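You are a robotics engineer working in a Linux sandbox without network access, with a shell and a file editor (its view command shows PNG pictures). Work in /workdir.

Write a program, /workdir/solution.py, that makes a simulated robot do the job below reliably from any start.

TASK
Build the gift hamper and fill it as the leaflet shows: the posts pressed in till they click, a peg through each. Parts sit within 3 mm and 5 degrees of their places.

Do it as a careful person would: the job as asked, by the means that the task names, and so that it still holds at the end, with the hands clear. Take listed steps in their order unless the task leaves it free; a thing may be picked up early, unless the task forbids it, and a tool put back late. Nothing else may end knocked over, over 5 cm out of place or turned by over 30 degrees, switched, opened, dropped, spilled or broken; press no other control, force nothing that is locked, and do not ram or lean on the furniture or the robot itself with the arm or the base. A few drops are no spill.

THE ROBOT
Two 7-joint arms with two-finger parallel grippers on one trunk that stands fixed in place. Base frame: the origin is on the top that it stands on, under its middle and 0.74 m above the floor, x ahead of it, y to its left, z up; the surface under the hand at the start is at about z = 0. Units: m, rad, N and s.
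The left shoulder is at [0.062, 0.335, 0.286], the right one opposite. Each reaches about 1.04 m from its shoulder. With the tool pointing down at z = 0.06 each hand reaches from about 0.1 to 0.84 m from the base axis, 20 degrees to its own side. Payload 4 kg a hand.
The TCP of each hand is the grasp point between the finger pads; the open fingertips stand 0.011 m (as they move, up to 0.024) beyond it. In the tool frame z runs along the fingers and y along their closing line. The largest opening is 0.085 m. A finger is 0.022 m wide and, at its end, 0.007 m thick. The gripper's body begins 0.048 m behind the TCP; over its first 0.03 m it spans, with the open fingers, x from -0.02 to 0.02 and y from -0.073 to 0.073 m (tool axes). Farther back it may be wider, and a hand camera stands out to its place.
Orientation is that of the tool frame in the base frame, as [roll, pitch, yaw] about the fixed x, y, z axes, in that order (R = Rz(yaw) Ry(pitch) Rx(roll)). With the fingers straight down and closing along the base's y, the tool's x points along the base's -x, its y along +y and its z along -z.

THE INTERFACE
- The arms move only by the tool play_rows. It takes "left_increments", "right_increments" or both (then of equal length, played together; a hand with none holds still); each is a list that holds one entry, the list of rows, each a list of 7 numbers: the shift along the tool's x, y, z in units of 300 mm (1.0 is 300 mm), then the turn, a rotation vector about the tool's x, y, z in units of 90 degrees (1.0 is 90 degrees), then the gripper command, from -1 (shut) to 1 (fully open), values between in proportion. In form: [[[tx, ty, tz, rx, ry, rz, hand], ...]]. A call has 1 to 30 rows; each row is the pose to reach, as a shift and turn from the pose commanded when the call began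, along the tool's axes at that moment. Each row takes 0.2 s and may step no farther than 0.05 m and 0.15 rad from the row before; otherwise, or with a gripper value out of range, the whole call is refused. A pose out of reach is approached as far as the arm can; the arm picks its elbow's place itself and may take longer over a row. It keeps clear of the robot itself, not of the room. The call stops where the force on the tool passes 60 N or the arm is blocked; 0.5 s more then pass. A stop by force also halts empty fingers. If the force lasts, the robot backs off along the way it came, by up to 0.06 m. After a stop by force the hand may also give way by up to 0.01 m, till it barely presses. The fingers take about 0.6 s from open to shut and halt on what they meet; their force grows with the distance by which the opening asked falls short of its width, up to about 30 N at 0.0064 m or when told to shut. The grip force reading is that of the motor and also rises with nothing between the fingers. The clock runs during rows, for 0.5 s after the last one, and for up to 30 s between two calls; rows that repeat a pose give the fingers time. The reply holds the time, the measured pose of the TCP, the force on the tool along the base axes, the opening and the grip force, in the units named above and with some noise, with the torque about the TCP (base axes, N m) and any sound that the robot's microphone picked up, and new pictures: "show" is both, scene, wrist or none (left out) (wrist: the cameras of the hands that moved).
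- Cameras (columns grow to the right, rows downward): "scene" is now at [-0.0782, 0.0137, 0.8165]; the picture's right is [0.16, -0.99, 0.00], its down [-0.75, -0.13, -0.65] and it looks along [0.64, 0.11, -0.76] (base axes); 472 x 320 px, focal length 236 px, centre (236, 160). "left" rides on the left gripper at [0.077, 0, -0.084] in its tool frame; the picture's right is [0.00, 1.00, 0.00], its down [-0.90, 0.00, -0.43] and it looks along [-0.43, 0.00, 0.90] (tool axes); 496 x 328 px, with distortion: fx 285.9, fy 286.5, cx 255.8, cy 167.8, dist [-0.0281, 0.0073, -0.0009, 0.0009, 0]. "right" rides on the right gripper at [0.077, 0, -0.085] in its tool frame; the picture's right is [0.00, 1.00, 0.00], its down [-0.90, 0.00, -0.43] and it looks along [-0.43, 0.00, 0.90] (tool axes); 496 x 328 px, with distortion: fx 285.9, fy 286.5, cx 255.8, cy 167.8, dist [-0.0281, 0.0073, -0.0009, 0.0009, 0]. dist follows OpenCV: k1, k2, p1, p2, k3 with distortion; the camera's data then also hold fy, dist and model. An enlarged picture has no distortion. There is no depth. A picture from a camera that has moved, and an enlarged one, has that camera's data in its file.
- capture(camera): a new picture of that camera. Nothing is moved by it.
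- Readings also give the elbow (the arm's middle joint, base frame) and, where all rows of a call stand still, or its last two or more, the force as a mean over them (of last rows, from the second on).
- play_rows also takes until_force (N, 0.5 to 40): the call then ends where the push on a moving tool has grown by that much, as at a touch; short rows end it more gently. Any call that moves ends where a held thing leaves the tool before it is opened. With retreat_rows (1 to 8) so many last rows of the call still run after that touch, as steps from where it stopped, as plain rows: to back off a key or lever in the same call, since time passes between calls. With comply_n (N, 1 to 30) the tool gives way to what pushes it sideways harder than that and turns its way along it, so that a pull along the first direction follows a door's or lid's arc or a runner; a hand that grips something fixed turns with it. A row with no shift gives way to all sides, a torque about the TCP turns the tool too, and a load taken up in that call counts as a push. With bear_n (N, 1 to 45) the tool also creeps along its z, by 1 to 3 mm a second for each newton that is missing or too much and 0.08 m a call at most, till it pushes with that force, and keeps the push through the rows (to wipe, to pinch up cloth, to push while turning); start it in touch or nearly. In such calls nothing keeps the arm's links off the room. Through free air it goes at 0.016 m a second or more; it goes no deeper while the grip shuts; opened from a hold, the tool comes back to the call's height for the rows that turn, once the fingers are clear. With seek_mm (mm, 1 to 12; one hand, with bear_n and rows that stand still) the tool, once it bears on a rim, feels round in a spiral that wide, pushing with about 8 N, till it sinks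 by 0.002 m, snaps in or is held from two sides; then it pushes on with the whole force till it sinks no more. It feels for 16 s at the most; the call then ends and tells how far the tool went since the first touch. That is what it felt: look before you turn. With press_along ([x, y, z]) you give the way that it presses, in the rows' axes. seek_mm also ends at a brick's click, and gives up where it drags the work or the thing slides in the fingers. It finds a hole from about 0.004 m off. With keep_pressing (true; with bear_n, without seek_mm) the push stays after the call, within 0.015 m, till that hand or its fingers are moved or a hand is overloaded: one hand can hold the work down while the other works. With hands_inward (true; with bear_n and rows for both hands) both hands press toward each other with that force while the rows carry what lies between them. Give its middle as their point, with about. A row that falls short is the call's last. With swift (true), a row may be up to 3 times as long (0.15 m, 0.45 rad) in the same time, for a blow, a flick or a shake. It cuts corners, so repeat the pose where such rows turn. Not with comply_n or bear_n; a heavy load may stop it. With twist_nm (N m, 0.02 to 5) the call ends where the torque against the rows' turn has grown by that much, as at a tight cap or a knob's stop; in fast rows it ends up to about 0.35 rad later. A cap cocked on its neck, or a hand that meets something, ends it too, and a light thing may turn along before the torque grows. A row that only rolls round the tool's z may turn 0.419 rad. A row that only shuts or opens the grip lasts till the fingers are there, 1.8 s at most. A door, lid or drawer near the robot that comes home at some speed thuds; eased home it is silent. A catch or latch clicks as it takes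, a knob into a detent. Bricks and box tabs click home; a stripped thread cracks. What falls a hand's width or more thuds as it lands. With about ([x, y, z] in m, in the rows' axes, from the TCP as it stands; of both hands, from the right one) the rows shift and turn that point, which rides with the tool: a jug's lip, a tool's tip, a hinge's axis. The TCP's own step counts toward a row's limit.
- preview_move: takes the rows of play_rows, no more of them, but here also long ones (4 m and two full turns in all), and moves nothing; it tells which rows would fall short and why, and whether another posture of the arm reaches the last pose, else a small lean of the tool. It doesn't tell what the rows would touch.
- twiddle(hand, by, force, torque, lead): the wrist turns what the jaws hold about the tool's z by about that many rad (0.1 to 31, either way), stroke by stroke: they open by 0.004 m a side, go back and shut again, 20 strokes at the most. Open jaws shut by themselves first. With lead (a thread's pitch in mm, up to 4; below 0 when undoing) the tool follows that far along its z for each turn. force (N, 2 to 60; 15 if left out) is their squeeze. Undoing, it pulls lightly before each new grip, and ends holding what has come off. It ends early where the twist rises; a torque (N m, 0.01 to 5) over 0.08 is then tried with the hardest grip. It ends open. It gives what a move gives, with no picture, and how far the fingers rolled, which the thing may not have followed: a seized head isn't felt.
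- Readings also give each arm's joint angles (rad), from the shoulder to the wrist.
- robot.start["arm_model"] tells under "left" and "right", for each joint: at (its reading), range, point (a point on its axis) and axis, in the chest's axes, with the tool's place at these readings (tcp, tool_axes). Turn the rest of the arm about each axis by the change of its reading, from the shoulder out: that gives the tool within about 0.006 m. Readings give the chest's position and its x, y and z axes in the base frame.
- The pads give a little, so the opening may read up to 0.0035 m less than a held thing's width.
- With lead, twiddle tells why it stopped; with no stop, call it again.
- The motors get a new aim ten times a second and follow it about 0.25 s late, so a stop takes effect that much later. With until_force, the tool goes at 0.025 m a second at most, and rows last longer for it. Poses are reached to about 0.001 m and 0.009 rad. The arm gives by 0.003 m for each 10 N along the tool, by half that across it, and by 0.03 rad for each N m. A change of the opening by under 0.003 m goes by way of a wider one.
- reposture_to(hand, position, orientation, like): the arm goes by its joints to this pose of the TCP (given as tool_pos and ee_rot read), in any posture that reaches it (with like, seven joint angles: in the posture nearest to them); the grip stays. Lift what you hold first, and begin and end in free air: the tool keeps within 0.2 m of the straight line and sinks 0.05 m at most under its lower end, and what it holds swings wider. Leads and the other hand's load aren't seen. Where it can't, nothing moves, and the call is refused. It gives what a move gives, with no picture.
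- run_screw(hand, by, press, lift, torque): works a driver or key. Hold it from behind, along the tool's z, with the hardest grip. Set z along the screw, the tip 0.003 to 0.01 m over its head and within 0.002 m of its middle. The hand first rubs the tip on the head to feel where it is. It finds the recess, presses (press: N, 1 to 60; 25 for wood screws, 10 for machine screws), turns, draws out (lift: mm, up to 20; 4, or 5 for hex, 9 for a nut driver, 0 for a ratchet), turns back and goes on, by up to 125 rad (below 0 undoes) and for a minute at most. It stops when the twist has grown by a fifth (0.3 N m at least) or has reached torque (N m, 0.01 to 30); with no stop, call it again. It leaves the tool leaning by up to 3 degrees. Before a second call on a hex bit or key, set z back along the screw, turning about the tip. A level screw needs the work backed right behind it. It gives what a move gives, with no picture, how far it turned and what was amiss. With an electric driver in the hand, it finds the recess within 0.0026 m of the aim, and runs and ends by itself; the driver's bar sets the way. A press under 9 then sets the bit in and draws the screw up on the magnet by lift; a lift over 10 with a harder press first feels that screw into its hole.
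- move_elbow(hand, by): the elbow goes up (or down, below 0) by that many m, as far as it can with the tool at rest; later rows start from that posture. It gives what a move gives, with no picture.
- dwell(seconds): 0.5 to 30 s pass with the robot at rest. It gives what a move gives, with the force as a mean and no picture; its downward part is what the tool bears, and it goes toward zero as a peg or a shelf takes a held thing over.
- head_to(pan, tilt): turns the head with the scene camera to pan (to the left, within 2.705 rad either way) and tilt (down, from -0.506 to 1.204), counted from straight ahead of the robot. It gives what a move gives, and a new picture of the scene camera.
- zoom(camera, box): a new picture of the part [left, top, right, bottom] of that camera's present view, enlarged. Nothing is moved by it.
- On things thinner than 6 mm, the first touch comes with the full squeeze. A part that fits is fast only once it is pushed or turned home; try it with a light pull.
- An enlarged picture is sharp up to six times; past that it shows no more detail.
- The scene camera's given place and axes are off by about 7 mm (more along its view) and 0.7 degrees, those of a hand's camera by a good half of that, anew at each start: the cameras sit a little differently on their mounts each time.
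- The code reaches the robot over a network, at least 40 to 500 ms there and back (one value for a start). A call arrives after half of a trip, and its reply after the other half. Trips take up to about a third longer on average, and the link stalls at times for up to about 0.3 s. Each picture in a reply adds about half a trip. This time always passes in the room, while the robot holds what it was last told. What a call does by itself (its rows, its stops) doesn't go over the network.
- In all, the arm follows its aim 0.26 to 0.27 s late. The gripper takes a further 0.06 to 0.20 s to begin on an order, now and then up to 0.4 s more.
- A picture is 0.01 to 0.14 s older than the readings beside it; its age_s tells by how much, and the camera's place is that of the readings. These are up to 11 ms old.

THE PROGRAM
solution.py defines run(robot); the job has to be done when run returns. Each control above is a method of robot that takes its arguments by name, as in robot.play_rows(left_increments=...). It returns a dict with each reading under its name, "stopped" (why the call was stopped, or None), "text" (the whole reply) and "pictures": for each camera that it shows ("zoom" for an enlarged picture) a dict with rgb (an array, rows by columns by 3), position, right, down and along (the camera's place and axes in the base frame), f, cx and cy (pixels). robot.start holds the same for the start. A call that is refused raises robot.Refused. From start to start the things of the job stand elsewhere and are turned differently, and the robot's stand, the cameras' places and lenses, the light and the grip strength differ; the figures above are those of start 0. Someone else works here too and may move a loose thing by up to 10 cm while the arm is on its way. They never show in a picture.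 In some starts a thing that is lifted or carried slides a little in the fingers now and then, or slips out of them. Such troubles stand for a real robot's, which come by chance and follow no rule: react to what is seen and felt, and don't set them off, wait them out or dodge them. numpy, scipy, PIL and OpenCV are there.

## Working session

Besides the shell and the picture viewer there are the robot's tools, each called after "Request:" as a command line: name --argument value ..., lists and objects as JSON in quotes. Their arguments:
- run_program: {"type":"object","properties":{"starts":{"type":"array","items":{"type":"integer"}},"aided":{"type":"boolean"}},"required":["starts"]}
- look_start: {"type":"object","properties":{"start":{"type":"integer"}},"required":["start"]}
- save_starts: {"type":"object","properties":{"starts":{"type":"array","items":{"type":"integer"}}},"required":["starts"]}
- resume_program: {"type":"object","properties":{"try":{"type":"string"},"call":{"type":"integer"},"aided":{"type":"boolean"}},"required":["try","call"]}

Start 0 reads:
time: 0.0
left_tool_pos: [0.4787, 0.4322, 0.2767]
left_ee_rot: [3.141, 0.0, -3.141]
left_force: [0.3, -0.9, 0.4]
left_ft_torque: [-0.03, -0.04, 0.04]
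left_opening: 0.0853
left_grasp_force: 0.1
left_joint angles: [0.386, 0.405, 0.913, 1.593, -0.328, 1.306, -2.567]
left_elbow: [0.2222, 0.2737, 0.673]
right_tool_pos: [0.4593, -0.0256, 0.2468]
right_ee_rot: [-3.141, 0.0, -3.141]
right_force: [0.1, -0.6, -0.3]
right_ft_torque: [0.04, -0.02, -0.01]
right_opening: 0.0853
right_grasp_force: 0.0
right_joint angles: [0.557, 0.511, -0.15, 1.381, 0.077, 1.255, 2.429]
right_elbow: [0.2364, -0.2274, 0.6514]
chest position: [0.0001, 0.0, 0.2857]
chest axes: [[1.0, -0.0002, 0.0], [0.0002, 1.0, 0.0], [0.0, 0.0, 1.0]]
head pan, tilt: [0.166, 0.862]
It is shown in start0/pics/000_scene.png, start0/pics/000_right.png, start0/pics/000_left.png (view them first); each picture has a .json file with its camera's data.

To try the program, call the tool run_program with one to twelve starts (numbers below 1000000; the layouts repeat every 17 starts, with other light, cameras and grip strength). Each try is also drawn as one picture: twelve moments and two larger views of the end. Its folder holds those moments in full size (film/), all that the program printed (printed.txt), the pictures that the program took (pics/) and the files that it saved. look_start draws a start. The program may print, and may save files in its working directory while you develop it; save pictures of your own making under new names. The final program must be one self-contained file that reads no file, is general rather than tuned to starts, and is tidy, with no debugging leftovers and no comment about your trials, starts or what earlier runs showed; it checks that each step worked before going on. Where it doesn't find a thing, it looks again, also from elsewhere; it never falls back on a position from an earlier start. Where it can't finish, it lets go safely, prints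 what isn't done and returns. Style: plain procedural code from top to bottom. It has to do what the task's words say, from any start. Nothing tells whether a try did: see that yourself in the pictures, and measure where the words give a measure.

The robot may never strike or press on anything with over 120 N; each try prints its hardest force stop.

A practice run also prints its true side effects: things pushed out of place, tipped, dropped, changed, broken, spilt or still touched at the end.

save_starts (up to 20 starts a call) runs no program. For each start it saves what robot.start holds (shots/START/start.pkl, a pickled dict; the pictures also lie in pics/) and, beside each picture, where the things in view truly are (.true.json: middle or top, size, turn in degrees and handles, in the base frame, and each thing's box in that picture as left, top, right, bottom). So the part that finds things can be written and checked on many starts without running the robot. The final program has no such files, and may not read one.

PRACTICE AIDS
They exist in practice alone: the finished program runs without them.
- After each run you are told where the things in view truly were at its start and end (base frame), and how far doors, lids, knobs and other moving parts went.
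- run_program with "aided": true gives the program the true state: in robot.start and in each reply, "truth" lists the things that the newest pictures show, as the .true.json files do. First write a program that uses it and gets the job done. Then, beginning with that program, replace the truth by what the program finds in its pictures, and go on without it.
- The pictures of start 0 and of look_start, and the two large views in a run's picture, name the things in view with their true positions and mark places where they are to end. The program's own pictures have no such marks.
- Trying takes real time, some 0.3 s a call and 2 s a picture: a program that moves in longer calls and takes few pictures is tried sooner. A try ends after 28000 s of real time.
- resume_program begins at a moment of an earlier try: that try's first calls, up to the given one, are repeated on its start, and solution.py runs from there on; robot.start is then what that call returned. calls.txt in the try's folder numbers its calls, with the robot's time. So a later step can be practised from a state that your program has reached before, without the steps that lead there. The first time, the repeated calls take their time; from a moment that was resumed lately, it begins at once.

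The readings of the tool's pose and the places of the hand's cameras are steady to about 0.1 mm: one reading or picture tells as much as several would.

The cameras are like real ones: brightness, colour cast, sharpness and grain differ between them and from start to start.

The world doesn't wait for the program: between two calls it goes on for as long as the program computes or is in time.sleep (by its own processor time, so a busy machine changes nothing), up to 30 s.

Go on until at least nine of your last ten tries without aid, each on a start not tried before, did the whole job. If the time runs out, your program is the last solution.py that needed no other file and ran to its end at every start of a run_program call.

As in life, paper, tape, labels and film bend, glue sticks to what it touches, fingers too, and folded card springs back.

```bash
cd /workdir; ls -laR . | head -50; cat start0/pics/*.json; nproc; free -g; python3 --version
```

```text
.:
total 16
drwxr-xr-x  4 agent agent 4096 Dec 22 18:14 .
drwxr-xr-x 22 root  root  4096 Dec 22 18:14 ..
drwxr-xr-x  2 agent agent 4096 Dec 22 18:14 pics
drwxr-xr-x  3 agent agent 4096 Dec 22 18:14 start0

./pics:
total 8
drwxr-xr-x 2 agent agent 4096 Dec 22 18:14 .
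drwxr-xr-x 4 agent agent 4096 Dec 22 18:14 ..

./start0:
total 12
drwxr-xr-x 3 agent agent 4096 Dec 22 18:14 .
drwxr-xr-x 4 agent agent 4096 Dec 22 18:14 ..
drwxr-xr-x 2 agent agent 4096 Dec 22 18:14 pics

./start0/pics:
total 696
drwxr-xr-x 2 agent agent   4096 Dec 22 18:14 .
drwxr-xr-x 3 agent agent   4096 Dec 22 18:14 ..
-rw-r--r-- 1 agent agent    273 Jan  1  1970 000_left.json
-rw-r--r-- 1 agent agent 213955 Jan  1  1970 000_left.png
-rw-r--r-- 1 agent agent    274 Jan  1  1970 000_right.json
-rw-r--r-- 1 agent agent 222238 Jan  1  1970 000_right.png
-rw-r--r-- 1 agent agent    199 Jan  1  1970 000_scene.json
-rw-r--r-- 1 agent agent 248436 Jan  1  1970 000_scene.png
{"position": [0.4019, 0.4324, 0.3614], "right": [0.0006, 1.0, 0.0014], "down": [0.9025, -0.0011, 0.4306], "along": [0.4306, 0.001, -0.9025], "f": 285.9, "cx": 255.8, "cy": 167.8, "fy": 286.5, "dist": [-0.0281, 0.0073, -0.0009, 0.0009, 0], "model": "radial", "age_s": 0.035}{"position": [0.3815, -0.0257, 0.3314], "right": [0.0008, 1.0, 0.0015], "down": [0.9026, -0.0013, 0.4305], "along": [0.4305, 0.001, -0.9026], "f": 285.9, "cx": 255.8, "cy": 167.8, "fy": 286.5, "dist": [-0.0281, 0.0073, -0.0009, 0.0009, 0], "model": "radial", "age_s": 0.031}{"position": [-0.0782, 0.0137, 0.8165], "right": [0.1648, -0.9863, 0.0], "down": [-0.7489, -0.1251, -0.6508], "along": [0.6419, 0.1073, -0.7593], "f": 236.0, "cx": 236.0, "cy": 160.0, "age_s": 0.043}2
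               total        used        free      shared  buff/cache   available
Mem:               3           0           3           0           0           3
Swap:              0           0           0
Python 3.13.15
```

View /workdir/start0/pics/000_scene.png

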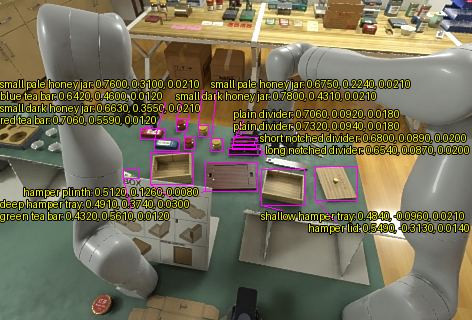

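View /workdir/start0/pics/000_right.png

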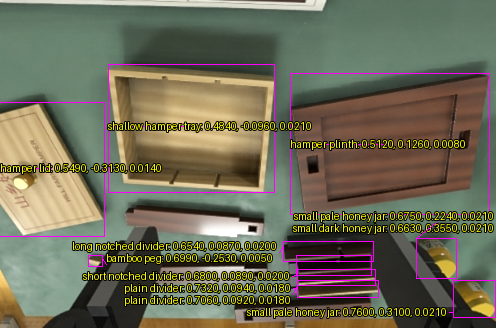

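View /workdir/start0/pics/000_left.png

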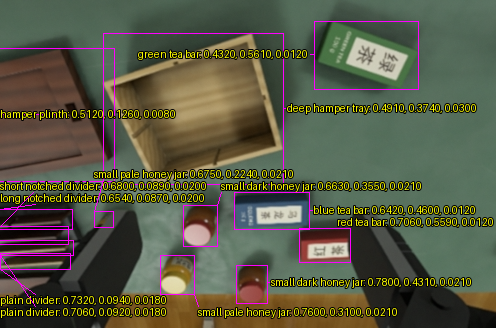

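Request:
save_starts --starts '[0,1,2,3,4,5,6,7,8,9,10,11,12,13,14,15,16]'

```text
shots/0: start.pkl, pics/000_scene.true.json, pics/000_right.true.json, pics/000_left.true.json
shots/1: start.pkl, pics/000_scene.true.json, pics/000_right.true.json, pics/000_left.true.json
shots/2: start.pkl, pics/000_scene.true.json, pics/000_right.true.json, pics/000_left.true.json
shots/3: start.pkl, pics/000_scene.true.json, pics/000_right.true.json, pics/000_left.true.json
shots/4: start.pkl, pics/000_scene.true.json, pics/000_right.true.json, pics/000_left.true.json
shots/5: start.pkl, pics/000_scene.true.json, pics/000_right.true.json, pics/000_left.true.json
shots/6: start.pkl, pics/000_scene.true.json, pics/000_right.true.json, pics/000_left.true.json
shots/7: start.pkl, pics/000_scene.true.json, pics/000_right.true.json, pics/000_left.true.json
shots/8: start.pkl, pics/000_scene.true.json, pics/000_right.true.json, pics/000_left.true.json
shots/9: start.pkl, pics/000_scene.true.json, pics/000_right.true.json, pics/000_left.true.json
shots/10: start.pkl, pics/000_scene.true.json, pics/000_right.true.json, pics/000_left.true.json
shots/11: start.pkl, pics/000_scene.true.json, pics/000_right.true.json, pics/000_left.true.json
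shots/12: start.pkl, pics/000_scene.true.json, pics/000_right.true.json, pics/000_left.true.json
shots/13: start.pkl, pics/000_scene.true.json, pics/000_right.true.json, pics/000_left.true.json
shots/14: start.pkl, pics/000_scene.true.json, pics/000_right.true.json, pics/000_left.true.json
shots/15: start.pkl, pics/000_scene.true.json, pics/000_right.true.json, pics/000_left.true.json
shots/16: start.pkl, pics/000_scene.true.json, pics/000_right.true.json, pics/000_left.true.json
```

Request:
look_start --start 1

```text
time: 0.0
left_tool_pos: [0.4813, 0.3633, 0.2538]
left_ee_rot: [3.142, 0.0, -3.141]
left_force: [-0.2, 0.5, -0.7]
left_ft_torque: [-0.02, -0.01, 0.0]
left_opening: 0.0853
left_grasp_force: 0.0
left_joint angles: [-0.878, 0.824, -1.541, 1.621, 0.826, 1.515, 2.431]
left_elbow: [0.2459, 0.5747, 0.5754]
right_tool_pos: [0.5352, -0.0942, 0.2696]
right_ee_rot: [3.141, 0.0, -3.141]
right_force: [0.1, -0.4, -0.2]
right_ft_torque: [0.03, 0.05, -0.02]
right_opening: 0.0853
right_grasp_force: 0.0
right_joint angles: [0.173, 0.618, -0.541, 1.203, 0.307, 1.4, 2.459]
right_elbow: [0.2977, -0.2972, 0.6311]
chest position: [-0.0, -0.0001, 0.2859]
chest axes: [[1.0, -0.0002, 0.0], [0.0002, 1.0, 0.0], [0.0, 0.0, 1.0]]
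head pan, tilt: [0.232, 0.997]
pictures: runs/002_start1/pics/000_scene.png, runs/002_start1/pics/000_right.png, runs/002_start1/pics/000_left.png
```

```bash
cd /workdir; ls shots/0 shots/0/pics; cat shots/0/pics/000_scene.true.json; echo; cat shots/0/pics/000_right.true.json; python3 -c "
import pickle
d=pickle.load(open('shots/0/start.pkl','rb'))
for k,v in d.items():
    if k!='pictures': print(k,v)
for k,v in d['pictures'].items(): print(k,{a:(b if a!='rgb' else b.shape) for a,b in v.items()})
"; pip list 2>/dev/null
```

```text
shots/0:
pics
start.pkl

shots/0/pics:
000_left.json
000_left.png
000_left.true.json
000_right.json
000_right.png
000_right.true.json
000_scene.json
000_scene.png
000_scene.true.json
{"time_s": 0.0, "things": [{"name": "hamper plinth", "centre": [0.512, 0.126, 0.008], "size": [0.21, 0.14, 0.016], "yaw": 100.0, "tilt": 0, "foot_top_z": [0.0, 0.016], "box": [205, 162, 257, 191]}, {"name": "deep hamper tray", "centre": [0.491, 0.374, 0.03], "size": [0.16, 0.124, 0.059], "yaw": 106.0, "tilt": 0, "foot_top_z": [0.0, 0.059], "box": [150, 152, 193, 184]}, {"name": "shallow hamper tray", "centre": [0.484, -0.096, 0.021], "size": [0.16, 0.124, 0.041], "yaw": 86.0, "tilt": 0, "foot_top_z": [0.0, 0.041], "box": [261, 169, 304, 205]}, {"name": "long notched divider", "centre": [0.654, 0.087, 0.02], "size": [0.153, 0.004, 0.03], "yaw": 95.0, "tilt": 0, "foot_top_z": [0.005, 0.035], "box": [228, 148, 261, 154]}, {"name": "short notched divider", "centre": [0.68, 0.089, 0.02], "size": [0.117, 0.004, 0.03], "yaw": 95.0, "tilt": 0, "foot_top_z": [0.005, 0.035], "box": [232, 144, 256, 149]}, {"name": "plain divider", "centre": [0.732, 0.094, 0.018], "size": [0.117, 0.004, 0.025], "yaw": 95.0, "tilt": 0, "foot_top_z": [0.005, 0.03], "box": [233, 137, 257, 141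]}, {"name": "plain divider", "centre": [0.706, 0.092, 0.018], "size": [0.117, 0.004, 0.025], "yaw": 95.0, "tilt": 0, "foot_top_z": [0.005, 0.03], "box": [233, 141, 254, 145]}, {"name": "small dark honey jar", "centre": [0.663, 0.355, 0.021], "size": [0.048, 0.048, 0.042], "yaw": 152.0, "tilt": 0, "foot_top_z": [0.0, 0.042], "box": [184, 137, 194, 149]}, {"name": "small dark honey jar", "centre": [0.78, 0.431, 0.021], "size": [0.048, 0.048, 0.042], "yaw": 68.0, "tilt": 0, "foot_top_z": [0.0, 0.042], "box": [176, 119, 186, 131]}, {"name": "small pale honey jar", "centre": [0.675, 0.224, 0.021], "size": [0.048, 0.048, 0.042], "yaw": -88.0, "tilt": 0, "foot_top_z": [0.0, 0.042], "box": [211, 138, 222, 151]}, {"name": "small pale honey jar", "centre": [0.76, 0.31, 0.021], "size": [0.048, 0.048, 0.042], "yaw": -124.0, "tilt": 0, "foot_top_z": [0.0, 0.042], "box": [198, 125, 208, 136]}, {"name": "red tea bar", "centre": [0.706, 0.559, 0.012], "size": [0.043, 0.104, 0.024], "yaw": -177.0, "tilt": 0, "foot_top_z": [0.0, 0.024], "box": [140, 128, 164, 139]}, {"name": "green tea bar", "centre": [0.432, 0.561, 0.012], "size": [0.043, 0.104, 0.024], "yaw": -17.0, "tilt": 0, "foot_top_z": [0.0, 0.024], "box": [123, 169, 139, 178]}, {"name": "blue tea bar", "centre": [0.642, 0.46, 0.012], "size": [0.043, 0.104, 0.024], "yaw": 3.0, "tilt": 0, "foot_top_z": [0.0, 0.024], "box": [154, 139, 179, 150]}, {"name": "hamper lid", "centre": [0.549, -0.313, 0.014], "size": [0.16, 0.124, 0.028], "yaw": -167.0, "tilt": 0, "foot_top_z": [0.0, 0.029], "box": [315, 166, 357, 200]}, {"name": "bamboo peg", "centre": [0.699, -0.253, 0.005], "size": [0.05, 0.009, 0.009], "yaw": -108.0, "tilt": 0, "foot_top_z": [0.0, 0.009]}]}
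{"time_s": 0.0, "things": [{"name": "hamper plinth", "centre": [0.512, 0.126, 0.008], "size": [0.21, 0.14, 0.016], "yaw": 100.0, "tilt": 0, "foot_top_z": [0.0, 0.016], "box": [290, 73, 489, 214]}, {"name": "deep hamper tray", "centre": [0.491, 0.374, 0.03], "size": [0.16, 0.124, 0.059], "yaw": 106.0, "tilt": 0, "foot_top_z": [0.0, 0.059]}, {"name": "shallow hamper tray", "centre": [0.484, -0.096, 0.021], "size": [0.16, 0.124, 0.041], "yaw": 86.0, "tilt": 0, "foot_top_z": [0.0, 0.041], "box": [108, 64, 274, 192]}, {"name": "long notched divider", "centre": [0.654, 0.087, 0.02], "size": [0.153, 0.004, 0.03], "yaw": 95.0, "tilt": 0, "foot_top_z": [0.005, 0.035], "box": [283, 241, 373, 261]}, {"name": "short notched divider", "centre": [0.68, 0.089, 0.02], "size": [0.117, 0.004, 0.03], "yaw": 95.0, "tilt": 0, "foot_top_z": [0.005, 0.035], "box": [296, 255, 371, 275]}, {"name": "plain divider", "centre": [0.732, 0.094, 0.018], "size": [0.117, 0.004, 0.025], "yaw": 95.0, "tilt": 0, "foot_top_z": [0.005, 0.03], "box": [297, 280, 378, 297]}, {"name": "plain divider", "centre": [0.706, 0.092, 0.018], "size": [0.117, 0.004, 0.025], "yaw": 95.0, "tilt": 0, "foot_top_z": [0.005, 0.03], "box": [297, 269, 375, 285]}, {"name": "small dark honey jar", "centre": [0.663, 0.355, 0.021], "size": [0.048, 0.048, 0.042], "yaw": 152.0, "tilt": 0, "foot_top_z": [0.0, 0.042], "box": [498, 232, 515, 267]}, {"name": "small dark honey jar", "centre": [0.78, 0.431, 0.021], "size": [0.048, 0.048, 0.042], "yaw": 68.0, "tilt": 0, "foot_top_z": [0.0, 0.042]}, {"name": "small pale honey jar", "centre": [0.675, 0.224, 0.021], "size": [0.048, 0.048, 0.042], "yaw": -88.0, "tilt": 0, "foot_top_z": [0.0, 0.042], "box": [416, 238, 456, 278]}, {"name": "small pale honey jar", "centre": [0.76, 0.31, 0.021], "size":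 [0.048, 0.048, 0.042], "yaw": -124.0, "tilt": 0, "foot_top_z": [0.0, 0.042], "box": [453, 280, 495, 317]}, {"name": "red tea bar", "centre": [0.706, 0.559, 0.012], "size": [0.043, 0.104, 0.024], "yaw": -177.0, "tilt": 0, "foot_top_z": [0.0, 0.024]}, {"name": "green tea bar", "centre": [0.432, 0.561, 0.012], "size": [0.043, 0.104, 0.024], "yaw": -17.0, "tilt": 0, "foot_top_z": [0.0, 0.024]}, {"name": "blue tea bar", "centre": [0.642, 0.46, 0.012], "size": [0.043, 0.104, 0.024], "yaw": 3.0, "tilt": 0, "foot_top_z": [0.0, 0.024]}, {"name": "hamper lid", "centre": [0.549, -0.313, 0.014], "size": [0.16, 0.124, 0.028], "yaw": -167.0, "tilt": 0, "foot_top_z": [0.0, 0.029], "box": [-2, 102, 104, 236]}, {"name": "bamboo peg", "centre": [0.699, -0.253, 0.005], "size": [0.05, 0.009, 0.009], "yaw": -108.0, "tilt": 0, "foot_top_z": [0.0, 0.009], "box": [88, 255, 102, 266]}]}stopped None
text time: 0.0
left_tool_pos: [0.4787, 0.4322, 0.2767]
left_ee_rot: [3.141, 0.0, -3.141]
left_force: [0.3, -0.9, 0.4]
left_ft_torque: [-0.03, -0.04, 0.04]
left_opening: 0.0853
left_grasp_force: 0.1
left_joint angles: [0.386, 0.405, 0.913, 1.593, -0.328, 1.306, -2.567]
left_elbow: [0.2222, 0.2737, 0.673]
right_tool_pos: [0.4593, -0.0256, 0.2468]
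right_ee_rot: [-3.141, 0.0, -3.141]
right_force: [0.1, -0.6, -0.3]
right_ft_torque: [0.04, -0.02, -0.01]
right_opening: 0.0853
right_grasp_force: 0.0
right_joint angles: [0.557, 0.511, -0.15, 1.381, 0.077, 1.255, 2.429]
right_elbow: [0.2364, -0.2274, 0.6514]
chest position: [0.0001, 0.0, 0.2857]
chest axes: [[1.0, -0.0002, 0.0], [0.0002, 1.0, 0.0], [0.0, 0.0, 1.0]]
head pan, tilt: [0.166, 0.862]
time 0.0
left_tool_pos [0.4787, 0.4322, 0.2767]
left_ee_rot [3.141, 0.0, -3.141]
left_force [0.3, -0.9, 0.4]
left_ft_torque [-0.03, -0.04, 0.04]
left_opening 0.0853
left_grasp_force 0.1
left_joint angles [0.386, 0.405, 0.913, 1.593, -0.328, 1.306, -2.567]
left_elbow [0.2222, 0.2737, 0.673]
right_tool_pos [0.4593, -0.0256, 0.2468]
right_ee_rot [-3.141, 0.0, -3.141]
right_force [0.1, -0.6, -0.3]
right_ft_torque [0.04, -0.02, -0.01]
right_opening 0.0853
right_grasp_force 0.0
right_joint angles [0.557, 0.511, -0.15, 1.381, 0.077, 1.255, 2.429]
right_elbow [0.2364, -0.2274, 0.6514]
chest position [0.0001, 0.0, 0.2857]
chest axes [[1.0, -0.0002, 0.0], [0.0002, 1.0, 0.0], [0.0, 0.0, 1.0]]
head pan, tilt [0.166, 0.862]
arm_model {'left': {'at': [0.38624, 0.40457, 0.91228, 1.59383, -0.32847, 1.30498, -2.56703], 'range': [[-3.05433, 3.05433], [-2.19911, 2.19911], [-3.05433, 3.05433], [0.03491, 2.53073], [-3.05433, 3.05433], [-2.04204, 2.04204], [-3.05433, 3.05433]], 'point': [[0.06, 0.33, -0.1283], [0.062, 0.335, 0.0], [0.1411, 0.3097, 0.1934], [0.2207, 0.2732, 0.3849], [0.3924, 0.377, 0.3283], [0.4783, 0.4324, 0.3005], [0.4785, 0.4323, 0.1331]], 'axis': [[0.0, 0.0, -1.0], [0.3766, 0.9264, 0.0], [0.3646, -0.1482, 0.9193], [-0.4431, 0.8407, 0.3113], [0.8104, 0.5241, -0.2619], [-0.5431, 0.8397, -0.0001], [0.0007, 0.0003, -1.0]], 'slides': [False, False, False, False, False, False, False], 'tcp':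 [0.4786, 0.4323, -0.009], 'tool_axes': [[-1.0, 0.0005, -0.0007], [0.0005, 1.0, 0.0003], [0.0007, 0.0003, -1.0]]}, 'right': {'at': [0.55693, 0.51156, -0.15027, 1.37986, 0.07714, 1.25542, 2.42932], 'range': [[-3.05433, 3.05433], [-2.19911, 2.19911], [-3.05433, 3.05433], [0.03491, 2.53073], [-3.05433, 3.05433], [-2.04204, 2.04204], [-3.05433, 3.05433]], 'point': [[0.06, -0.33, -0.1283], [0.0628, -0.3346, 0.0], [0.1536, -0.2855, 0.1835], [0.237, -0.2262, 0.3674], [0.383, -0.0918, 0.3033], [0.4591, -0.0258, 0.2705], [0.4591, -0.0256, 0.1031]], 'axis': [[0.0, 0.0, 1.0], [-0.5286, 0.8489, 0.0], [-0.4155, -0.2587, -0.872], [-0.6334, 0.7703, 0.0733], [-0.7198, -0.6213, 0.3096], [-0.6534, 0.757, 0.0], [-0.0005, -0.0004, 1.0]], 'slides': [False, False, False, False, False, False, False], 'tcp': [0.4592, -0.0256, -0.039], 'tool_axes': [[-1.0, 0.0002, -0.0005], [0.0002, 1.0, 0.0004], [0.0005, 0.0004, -1.0]]}}
scene {'position': array([-0.0782,  0.0137,  0.8165]), 'right': array([ 0.1648, -0.9863,  0.    ]), 'down': array([-0.7489, -0.1251, -0.6508]), 'along': array([ 0.6419,  0.1073, -0.7593]), 'f': 236.0, 'cx': 236.0, 'cy': 160.0, 'age_s': 0.043, 'rgb': (320, 472, 3)}
right {'position': array([ 0.3815, -0.0257,  0.3314]), 'right': array([8.0e-04, 1.0e+00, 1.5e-03]), 'down': array([ 0.9026, -0.0013,  0.4305]), 'along': array([ 0.4305,  0.001 , -0.9026]), 'f': 285.9, 'cx': 255.8, 'cy': 167.8, 'fy': 286.5, 'dist': array([-0.0281,  0.0073, -0.0009,  0.0009,  0.    ]), 'model': 'radial', 'age_s': 0.031, 'rgb': (328, 496, 3)}
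left {'position': array([0.4019, 0.4324, 0.3614]), 'right': array([6.0e-04, 1.0e+00, 1.4e-03]), 'down': array([ 0.9025, -0.0011,  0.4306]), 'along': array([ 0.4306,  0.001 , -0.9025]), 'f': 285.9, 'cx': 255.8, 'cy': 167.8, 'fy': 286.5, 'dist': array([-0.0281,  0.0073, -0.0009,  0.0009,  0.    ]), 'model': 'radial', 'age_s': 0.035, 'rgb': (328, 496, 3)}
```

View /workdir/runs/002_start1/pics/000_scene.png

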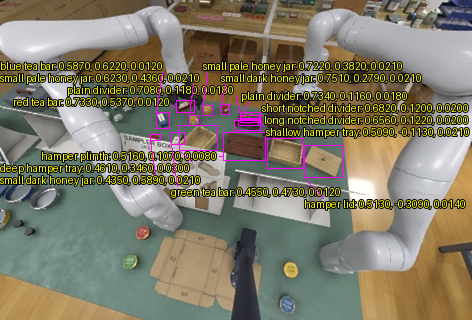

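```bash
cd /workdir; cat > tr.py <<'E'
import json,glob
def truth(s):
    out={}
    L=[]
    for c in ['scene','left','right']:
        for t in json.load(open(f'shots/{s}/pics/000_{c}.true.json'))['things']:
            k=(t['name'],tuple(t['centre']))
            if k not in out: out[k]=t
    return list(out.values())
if __name__=='__main__':
    for s in range(17):
        print('---',s)
        for t in sorted(truth(s),key=lambda t:t['name']): print('  ',t['name'],t['centre'],t['size'],t['yaw'],t['tilt'],{k:v for k,v in t.items() if k not in('name','centre','size','yaw','tilt','box','foot_top_z')} or '')
E
python3 tr.py | head -150
python3 -c "
from PIL import Image
ims=[Image.open(f'shots/{s}/pics/000_scene.png') for s in range(16)]
W=Image.new('RGB',(472*4,320*4))
for i,m in enumerate(ims): W.paste(m,(472*(i%4),320*(i//4)))
W.save('pics/allscene.png')
"
```

```text
--- 0
   bamboo peg [0.699, -0.253, 0.005] [0.05, 0.009, 0.009] -108.0 0 
   blue tea bar [0.642, 0.46, 0.012] [0.043, 0.104, 0.024] 3.0 0 
   deep hamper tray [0.491, 0.374, 0.03] [0.16, 0.124, 0.059] 106.0 0 
   green tea bar [0.432, 0.561, 0.012] [0.043, 0.104, 0.024] -17.0 0 
   hamper lid [0.549, -0.313, 0.014] [0.16, 0.124, 0.028] -167.0 0 
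   hamper plinth [0.512, 0.126, 0.008] [0.21, 0.14, 0.016] 100.0 0 
   long notched divider [0.654, 0.087, 0.02] [0.153, 0.004, 0.03] 95.0 0 
   plain divider [0.732, 0.094, 0.018] [0.117, 0.004, 0.025] 95.0 0 
   plain divider [0.706, 0.092, 0.018] [0.117, 0.004, 0.025] 95.0 0 
   red tea bar [0.706, 0.559, 0.012] [0.043, 0.104, 0.024] -177.0 0 
   shallow hamper tray [0.484, -0.096, 0.021] [0.16, 0.124, 0.041] 86.0 0 
   short notched divider [0.68, 0.089, 0.02] [0.117, 0.004, 0.03] 95.0 0 
   small dark honey jar [0.663, 0.355, 0.021] [0.048, 0.048, 0.042] 152.0 0 
   small dark honey jar [0.78, 0.431, 0.021] [0.048, 0.048, 0.042] 68.0 0 
   small pale honey jar [0.675, 0.224, 0.021] [0.048, 0.048, 0.042] -88.0 0 
   small pale honey jar [0.76, 0.31, 0.021] [0.048, 0.048, 0.042] -124.0 0 
--- 1
   bamboo peg [0.729, -0.249, 0.005] [0.05, 0.009, 0.009] 38.0 0 
   blue tea bar [0.587, 0.622, 0.012] [0.043, 0.104, 0.024] -50.0 0 
   deep hamper tray [0.461, 0.346, 0.03] [0.16, 0.124, 0.059] -21.0 0 
   green tea bar [0.455, 0.473, 0.012] [0.043, 0.104, 0.024] 92.0 0 
   hamper lid [0.513, -0.309, 0.014] [0.16, 0.124, 0.028] -109.0 0 
   hamper plinth [0.516, 0.107, 0.008] [0.21, 0.14, 0.016] 91.0 0 
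   long notched divider [0.656, 0.122, 0.02] [0.153, 0.004, 0.03] 86.0 0 
   plain divider [0.734, 0.116, 0.018] [0.117, 0.004, 0.025] 86.0 0 
   plain divider [0.708, 0.118, 0.018] [0.117, 0.004, 0.025] 86.0 0 
   red tea bar [0.733, 0.537, 0.012] [0.043, 0.104, 0.024] 50.0 0 
   shallow hamper tray [0.509, -0.113, 0.021] [0.16, 0.124, 0.041] 85.0 0 
   short notched divider [0.682, 0.12, 0.02] [0.117, 0.004, 0.03] 86.0 0 
   small dark honey jar [0.751, 0.279, 0.021] [0.048, 0.048, 0.042] 145.0 0 
   small dark honey jar [0.435, 0.589, 0.021] [0.048, 0.048, 0.042] -38.0 0 
   small pale honey jar [0.623, 0.436, 0.021] [0.048, 0.048, 0.042] -36.0 0 
   small pale honey jar [0.722, 0.382, 0.021] [0.048, 0.048, 0.042] 61.0 0 
--- 2
   bamboo peg [0.715, -0.363, 0.005] [0.05, 0.009, 0.009] 98.0 0 
   blue tea bar [0.62, 0.491, 0.012] [0.043, 0.104, 0.024] 162.0 0 
   deep hamper tray [0.439, 0.335, 0.03] [0.16, 0.124, 0.059] -84.0 0 
   green tea bar [0.502, 0.506, 0.012] [0.043, 0.104, 0.024] 85.0 0 
   hamper lid [0.588, -0.304, 0.014] [0.16, 0.124, 0.028] -73.0 0 
   hamper plinth [0.566, 0.114, 0.008] [0.21, 0.14, 0.016] 88.0 0 
   long notched divider [0.686, 0.151, 0.02] [0.153, 0.004, 0.03] 93.0 0 
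   plain divider [0.764, 0.155, 0.018] [0.117, 0.004, 0.025] 93.0 0 
   plain divider [0.738, 0.153, 0.018] [0.117, 0.004, 0.025] 93.0 0 
   red tea bar [0.754, 0.473, 0.012] [0.043, 0.104, 0.024] -153.0 0 
   shallow hamper tray [0.494, -0.097, 0.021] [0.16, 0.124, 0.041] 85.0 0 
   short notched divider [0.712, 0.152, 0.02] [0.117, 0.004, 0.03] 93.0 0 
   small dark honey jar [0.69, 0.293, 0.021] [0.048, 0.048, 0.042] -66.0 0 
   small dark honey jar [0.447, 0.072, 0.021] [0.048, 0.048, 0.042] -175.0 0 
   small pale honey jar [0.778, 0.292, 0.021] [0.048, 0.048, 0.042] 24.0 0 
   small pale honey jar [0.589, 0.389, 0.021] [0.048, 0.048, 0.042] -179.0 0 
--- 3
   bamboo peg [0.669, -0.362, 0.005] [0.05, 0.009, 0.009] 102.0 0 
   blue tea bar [0.723, 0.513, 0.012] [0.043, 0.104, 0.024] -160.0 0 
   deep hamper tray [0.468, 0.321, 0.03] [0.16, 0.124, 0.059] 15.0 0 
   green tea bar [0.642, 0.467, 0.012] [0.043, 0.104, 0.024] 7.0 0 
   hamper lid [0.493, -0.319, 0.014] [0.16, 0.124, 0.028] 108.0 0 
   hamper plinth [0.537, 0.115, 0.008] [0.21, 0.14, 0.016] 91.0 0 
   long notched divider [0.703, 0.174, 0.02] [0.153, 0.004, 0.03] 101.0 0 
   plain divider [0.779, 0.188, 0.018] [0.117, 0.004, 0.025] 101.0 0 
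   plain divider [0.754, 0.183, 0.018] [0.117, 0.004, 0.025] 101.0 0 
   red tea bar [0.725, 0.36, 0.012] [0.043, 0.104, 0.024] 158.0 0 
   shallow hamper tray [0.499, -0.097, 0.021] [0.16, 0.124, 0.041] 80.0 0 
   short notched divider [0.728, 0.179, 0.02] [0.117, 0.004, 0.03] 101.0 0 
   small dark honey jar [0.407, 0.482, 0.021] [0.048, 0.048, 0.042] -35.0 0 
   small dark honey jar [0.547, 0.489, 0.021] [0.048, 0.048, 0.042] -150.0 0 
   small pale honey jar [0.611, 0.273, 0.021] [0.048, 0.048, 0.042] 146.0 0 
   small pale honey jar [0.463, 0.569, 0.021] [0.048, 0.048, 0.042] -143.0 0 
--- 4
   bamboo peg [0.741, -0.382, 0.005] [0.05, 0.009, 0.009] 116.0 0 
   blue tea bar [0.62, 0.587, 0.012] [0.043, 0.104, 0.024] -93.0 0 
   deep hamper tray [0.448, 0.321, 0.03] [0.16, 0.124, 0.059] 172.0 0 
   green tea bar [0.766, 0.523, 0.012] [0.043, 0.104, 0.024] 62.0 0 
   hamper lid [0.56, -0.323, 0.014] [0.16, 0.124, 0.028] -92.0 0 
   hamper plinth [0.525, 0.127, 0.008] [0.21, 0.14, 0.016] -177.0 0 
   long notched divider [0.702, 0.114, 0.02] [0.153, 0.004, 0.03] 88.0 0 
   plain divider [0.78, 0.111, 0.018] [0.117, 0.004, 0.025] 88.0 0 
   plain divider [0.754, 0.112, 0.018] [0.117, 0.004, 0.025] 88.0 0 
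   red tea bar [0.72, 0.421, 0.012] [0.043, 0.104, 0.024] -114.0 0 
   shallow hamper tray [0.512, -0.074, 0.021] [0.16, 0.124, 0.041] 72.0 0 
   short notched divider [0.728, 0.113, 0.02] [0.117, 0.004, 0.03] 88.0 0 
   small dark honey jar [0.76, 0.262, 0.021] [0.048, 0.048, 0.042] -26.0 0 
   small dark honey jar [0.454, 0.448, 0.021] [0.048, 0.048, 0.042] 76.0 0 
   small pale honey jar [0.597, 0.261, 0.021] [0.048, 0.048, 0.042] -144.0 0 
   small pale honey jar [0.483, 0.517, 0.021] [0.048, 0.048, 0.042] 177.0 0 
--- 5
   bamboo peg [0.782, -0.273, 0.005] [0.05, 0.009, 0.009] 114.0 0 
   blue tea bar [0.574, 0.529, 0.012] [0.043, 0.104, 0.024] -23.0 0 
   deep hamper tray [0.518, 0.34, 0.03] [0.16, 0.124, 0.059] 90.0 0 
   green tea bar [0.44, 0.501, 0.012] [0.043, 0.104, 0.024] -179.0 0 
   hamper lid [0.528, -0.29, 0.014] [0.16, 0.124, 0.028] -89.0 0 
   hamper plinth [0.516, 0.124, 0.008] [0.21, 0.14, 0.016] 79.0 0 
   long notched divider [0.715, 0.178, 0.02] [0.153, 0.004, 0.03] 85.0 0 
   plain divider [0.793, 0.171, 0.018] [0.117, 0.004, 0.025] 85.0 0 
   plain divider [0.767, 0.173, 0.018] [0.117, 0.004, 0.025] 85.0 0 
   red tea bar [0.7, 0.511, 0.012] [0.043, 0.104, 0.024] 178.0 0 
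   shallow hamper tray [0.516, -0.094, 0.021] [0.16, 0.124, 0.041] 96.0 0 
   short notched divider [0.741, 0.176, 0.02] [0.117, 0.004, 0.03] 85.0 0 
   small dark honey jar [0.766, 0.462, 0.021] [0.048, 0.048, 0.042] 170.0 0 
   small dark honey jar [0.635, 0.295, 0.021] [0.048, 0.048, 0.042] 57.0 0 
   small pale honey jar [0.797, 0.345, 0.021] [0.048, 0.048, 0.042] -142.0 0 
   small pale honey jar [0.659, 0.372, 0.021] [0.048, 0.048, 0.042] 100.0 0 
--- 6
   bamboo peg [0.629, -0.248, 0.005] [0.05, 0.009, 0.009] 51.0 0 
   blue tea bar [0.656, 0.428, 0.012] [0.043, 0.104, 0.024] 168.0 0 
   deep hamper tray [0.489, 0.345, 0.03] [0.16, 0.124, 0.059] 89.0 0 
   green tea bar [0.491, 0.546, 0.012] [0.043, 0.104, 0.024] -157.0 0 
   hamper lid [0.497, -0.291, 0.014] [0.16, 0.124, 0.028] 98.0 0 
   hamper plinth [0.567, 0.132, 0.008] [0.21, 0.14, 0.016] 92.0 0 
   long notched divider [0.692, 0.164, 0.02] [0.153, 0.004, 0.03] 80.0 0 
   plain divider [0.768, 0.15, 0.018] [0.117, 0.004, 0.025] 80.0 0 
   plain divider [0.743, 0.155, 0.018] [0.117, 0.004, 0.025] 80.0 0 
   red tea bar [0.688, 0.556, 0.012] [0.043, 0.104, 0.024] 174.0 0 
   shallow hamper tray [0.513, -0.081, 0.021] [0.16, 0.124, 0.041] 97.0 0 
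   short notched divider [0.717, 0.16, 0.02] [0.117, 0.004, 0.03] 80.0 0 
   small dark honey jar [0.435, 0.166, 0.021] [0.048, 0.048, 0.042] 76.0 0 
   small dark honey jar [0.788, 0.481, 0.021] [0.048, 0.048, 0.042] -59.0 0 
   small pale honey jar [0.67, 0.319, 0.021] [0.048, 0.048, 0.042] 14.0 0 
   small pale honey jar [0.746, 0.372, 0.021] [0.048, 0.048, 0.042] -106.0 0 
--- 7
   bamboo peg [0.701, -0.35, 0.005] [0.05, 0.009, 0.009] -51.0 0 
   blue tea bar [0.619, 0.512, 0.012] [0.043, 0.104, 0.024] -178.0 0 
   deep hamper tray [0.499, 0.353, 0.03] [0.16, 0.124, 0.059] 178.0 0 
   green tea bar [0.52, 0.492, 0.012] [0.043, 0.104, 0.024] -153.0 0 
   hamper lid [0.528, -0.309, 0.014] [0.16, 0.124, 0.028] 104.0 0 
   hamper plinth [0.513, 0.132, 0.008] [0.21, 0.14, 0.016] 93.0 0 
   long notched divider [0.64, 0.159, 0.02] [0.153, 0.004, 0.03] 85.0 0 
   plain divider [0.718, 0.152, 0.018] [0.117, 0.004, 0.025] 85.0 0 
   plain divider [0.692, 0.154, 0.018] [0.117, 0.004, 0.025] 85.0 0 
   red tea bar [0.729, 0.522, 0.012] [0.043, 0.104, 0.024] 76.0 0 
   shallow hamper tray [0.46, -0.118, 0.021] [0.16, 0.124, 0.041] 90.0 0 
   short notched divider [0.666, 0.157, 0.02] [0.117, 0.004, 0.03] 85.0 0 
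   small dark honey jar [0.649, 0.409, 0.021] [0.048, 0.048, 0.042] -5.0 0 
   small dark honey jar [0.798, 0.272, 0.021] [0.048, 0.048, 0.042] 130.0 0 
   small pale honey jar [0.646, 0.287, 0.021] [0.048, 0.048, 0.042] -41.0 0 
   small pale honey jar [0.749, 0.392, 0.021] [0.048, 0.048, 0.042] 170.0 0 
--- 8
   blue tea bar [0.753, 0.408, 0.012] [0.043, 0.104, 0.024] 12.0 0 
   deep hamper tray [0.481, 0.375, 0.03] [0.16, 0.124, 0.059] 101.0 0 
   green tea bar [0.479, 0.565, 0.012] [0.043, 0.104, 0.024] -140.0 0 
   hamper handle rail [0.79, -0.14, 0.007] [0.22, 0.034, 0.014] 87.0 0 
   hamper lid [0.553, -0.319, 0.014] [0.16, 0.124, 0.028] 18.0 0 
   hamper plinth [0.532, 0.119, 0.008] [0.21, 0.14, 0.016] 90.0 0 
   long notched divider [0.691, 0.116, 0.02] [0.153, 0.004, 0.03] 76.0 0 
   plain divider [0.767, 0.097, 0.018] [0.117, 0.004, 0.025] 76.0 0 
   plain divider [0.742, 0.103, 0.018] [0.117, 0.004, 0.025] 76.0 0 
   red tea bar [0.622, 0.602, 0.012] [0.043, 0.104, 0.024] 94.0 0 
   shallow hamper tray [0.523, -0.12, 0.021] [0.16, 0.124, 0.041] 94.0 0 
   short notched divider [0.717, 0.11, 0.02] [0.117, 0.004, 0.03] 76.0 0 
   small dark honey jar [0.761, 0.253, 0.021] [0.048, 0.048, 0.042] -20.0 0 Exception ignored on flushing sys.stdout:
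BrokenPipeError: [Errno 32] Broken pipe
```

View /workdir/pics/allscene.png

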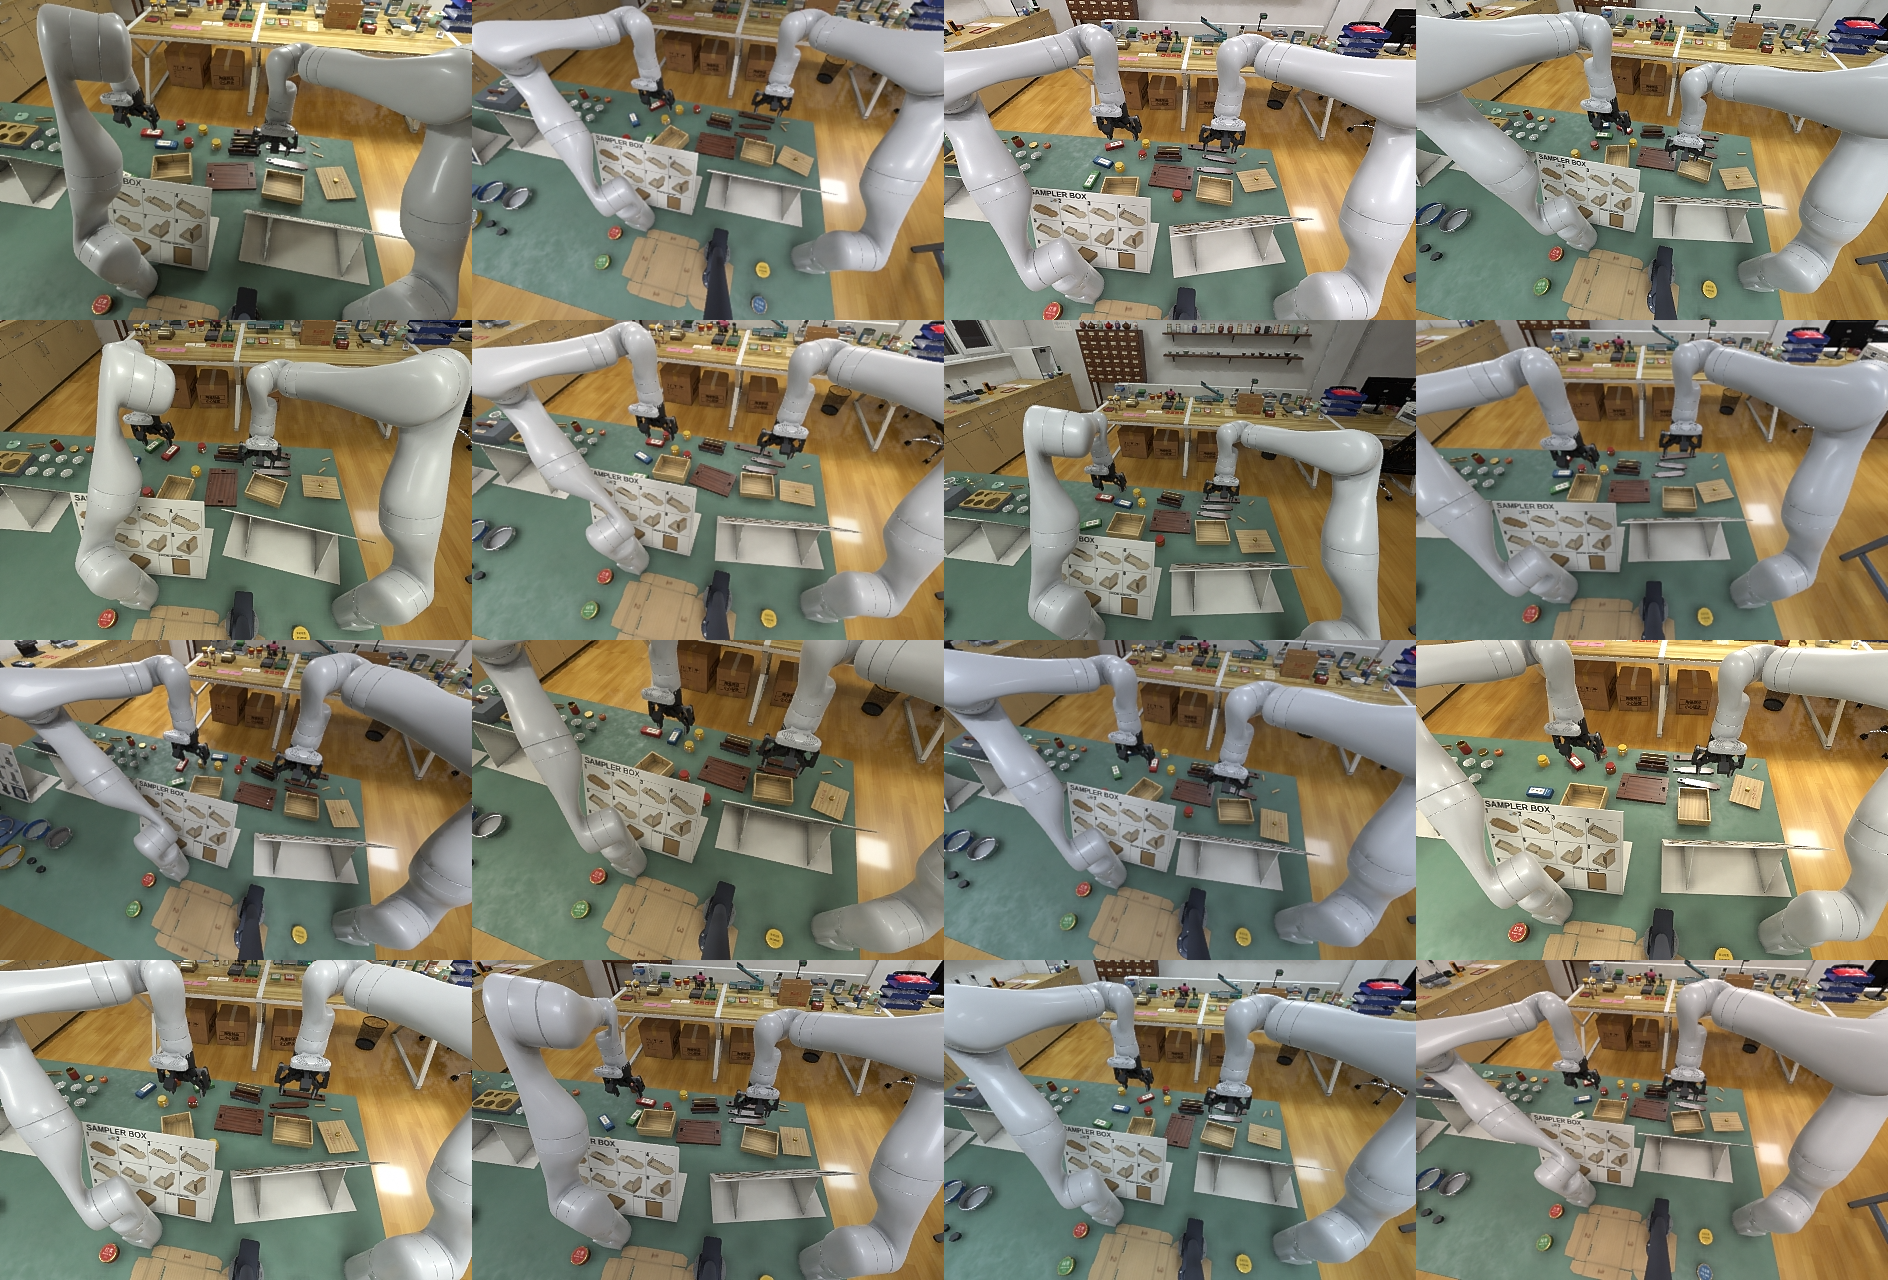

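```bash
cd /workdir; python3 tr.py | sed -n '150,400p' | grep -v -E "jar|tea|plain|short" ; cat > solution.py <<'E'
import numpy as np
from scipy.spatial.transform import Rotation as Rot
def Rm(e): return Rot.from_euler('xyz',e).as_matrix()
def down(yaw,pitch=0):
    return Rot.from_euler('z',yaw).as_matrix()@Rot.from_euler('y',pitch).as_matrix()@np.diag([-1.,1,-1])
S={}
def move(robot,h,p,R,g=1,show=None):
    st=S['r']
    p0=np.array(st[h+'_tool_pos']);R0=Rm(st[h+'_ee_rot'])
    d=R0.T@(np.array(p)-p0); w=Rot.from_matrix(R0.T@R).as_rotvec()
    n=int(max(np.linalg.norm(d)/0.04,np.linalg.norm(w)/0.13))+1
    rows=[list(d*k/n/0.3)+list(w*k/n/(np.pi/2))+[g] for k in range(1,n+1)]
    kw={h+'_increments':[rows]}
    if show: kw['show']=show
    S['r']=robot.play_rows(**kw)
    print(S['r']['text'])
    return S['r']
def run(robot):
    S['r']=robot.start
    print(dir(robot))
    r=robot.zoom(camera='scene',box=[230,190,410,300]); print(r['text'])
    move(robot,'right',[0.55,-0.15,0.33],down(np.pi/2),show='both')
    move(robot,'right',[0.5,-0.15,0.3],down(np.pi*0.99),show='both')
    move(robot,'right',[0.5,-0.15,0.22],down(np.pi*0.99,-0.5),show='both')
    r=robot.zoom(camera='right',box=[0,0,248,164]); print(r['text'])
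    r=robot.zoom(camera='right',box=[248,0,496,164]); print(r['text'])
E
```

```text
--- 9
   bamboo peg [0.781, -0.356, 0.005] [0.05, 0.009, 0.009] 50.0 0 
   deep hamper tray [0.437, 0.437, 0.03] [0.16, 0.124, 0.059] -17.0 0 
   hamper lid [0.556, -0.326, 0.014] [0.16, 0.124, 0.028] -11.0 0 
   hamper plinth [0.551, 0.135, 0.008] [0.21, 0.14, 0.016] 87.0 0 
   long notched divider [0.706, 0.129, 0.02] [0.153, 0.004, 0.03] 86.0 0 
   shallow hamper tray [0.523, -0.083, 0.021] [0.16, 0.124, 0.041] 98.0 0 
--- 10
   bamboo peg [0.765, -0.243, 0.005] [0.05, 0.009, 0.009] 5.0 0 
   deep hamper tray [0.453, 0.355, 0.03] [0.16, 0.124, 0.059] 161.0 0 
   hamper lid [0.463, -0.292, 0.014] [0.16, 0.124, 0.028] 180.0 0 
   hamper plinth [0.555, 0.12, 0.008] [0.21, 0.14, 0.016] 90.0 0 
   long notched divider [0.684, 0.105, 0.02] [0.153, 0.004, 0.03] 92.0 0 
   shallow hamper tray [0.481, -0.101, 0.021] [0.16, 0.124, 0.041] 103.0 0 
--- 11
   bamboo peg [0.766, -0.301, 0.005] [0.05, 0.009, 0.009] -12.0 0 
   deep hamper tray [0.462, 0.352, 0.03] [0.16, 0.124, 0.059] 88.0 0 
   hamper lid [0.606, -0.313, 0.014] [0.16, 0.124, 0.028] 165.0 0 
   hamper plinth [0.573, 0.13, 0.008] [0.21, 0.14, 0.016] 88.0 0 
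   long notched divider [0.693, 0.106, 0.02] [0.153, 0.004, 0.03] 87.0 0 
   shallow hamper tray [0.492, -0.085, 0.021] [0.16, 0.124, 0.041] -178.0 0 
--- 12
   bamboo peg [0.726, -0.248, 0.005] [0.05, 0.009, 0.009] 100.0 0 
   deep hamper tray [0.441, 0.353, 0.03] [0.16, 0.124, 0.059] 24.0 0 
   hamper lid [0.555, -0.308, 0.014] [0.16, 0.124, 0.028] 16.0 0 
   hamper plinth [0.573, 0.113, 0.008] [0.21, 0.14, 0.016] 91.0 0 
   long notched divider [0.708, 0.112, 0.02] [0.153, 0.004, 0.03] 81.0 0 
   shallow hamper tray [0.535, -0.119, 0.021] [0.16, 0.124, 0.041] 90.0 0 
--- 13
   bamboo peg [0.791, -0.299, 0.005] [0.05, 0.009, 0.009] 69.0 0 
   deep hamper tray [0.544, 0.328, 0.03] [0.16, 0.124, 0.059] 92.0 0 
   hamper lid [0.548, -0.334, 0.014] [0.16, 0.124, 0.028] 1.0 0 
   hamper plinth [0.538, 0.12, 0.008] [0.21, 0.14, 0.016] 94.0 0 
   long notched divider [0.681, 0.113, 0.02] [0.153, 0.004, 0.03] 100.0 0 
   shallow hamper tray [0.509, -0.167, 0.021] [0.16, 0.124, 0.041] 82.0 0 
--- 14
   deep hamper tray [0.443, 0.33, 0.03] [0.16, 0.124, 0.059] -178.0 0 
   hamper handle rail [0.796, -0.094, 0.007] [0.22, 0.034, 0.014] -96.0 0 
   hamper lid [0.543, -0.308, 0.014] [0.16, 0.124, 0.028] 82.0 0 
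   hamper plinth [0.511, 0.138, 0.008] [0.21, 0.14, 0.016] 177.0 0 
   long notched divider [0.655, 0.095, 0.02] [0.153, 0.004, 0.03] 91.0 0 
   shallow hamper tray [0.498, -0.07, 0.021] [0.16, 0.124, 0.041] -101.0 0 
--- 15
   deep hamper tray [0.505, 0.343, 0.03] [0.16, 0.124, 0.059] 91.0 0 
   hamper handle rail [0.76, -0.095, 0.007] [0.22, 0.034, 0.014] 90.0 0 
   hamper lid [0.546, -0.301, 0.014] [0.16, 0.124, 0.028] 100.0 0 
   hamper plinth [0.572, 0.131, 0.008] [0.21, 0.14, 0.016] 87.0 0 
   long notched divider [0.685, 0.108, 0.02] [0.153, 0.004, 0.03] 93.0 0 
   shallow hamper tray [0.501, -0.086, 0.021] [0.16, 0.124, 0.041] 104.0 0 
--- 16
   bamboo peg [0.755, -0.327, 0.005] [0.05, 0.009, 0.009] 105.0 0 
   bamboo peg [0.724, -0.259, 0.005] [0.05, 0.009, 0.009] -127.0 0 
   deep hamper tray [0.442, 0.416, 0.03] [0.16, 0.124, 0.059] -115.0 0 
   hamper lid [0.556, -0.327, 0.014] [0.16, 0.124, 0.028] -16.0 0 
   hamper plinth [0.533, 0.162, 0.008] [0.21, 0.14, 0.016] 77.0 0 
   long notched divider [0.703, 0.145, 0.02] [0.153, 0.004, 0.03] 82.0 0 
   shallow hamper tray [0.514, -0.115, 0.021] [0.16, 0.124, 0.041] -87.0 0 
```

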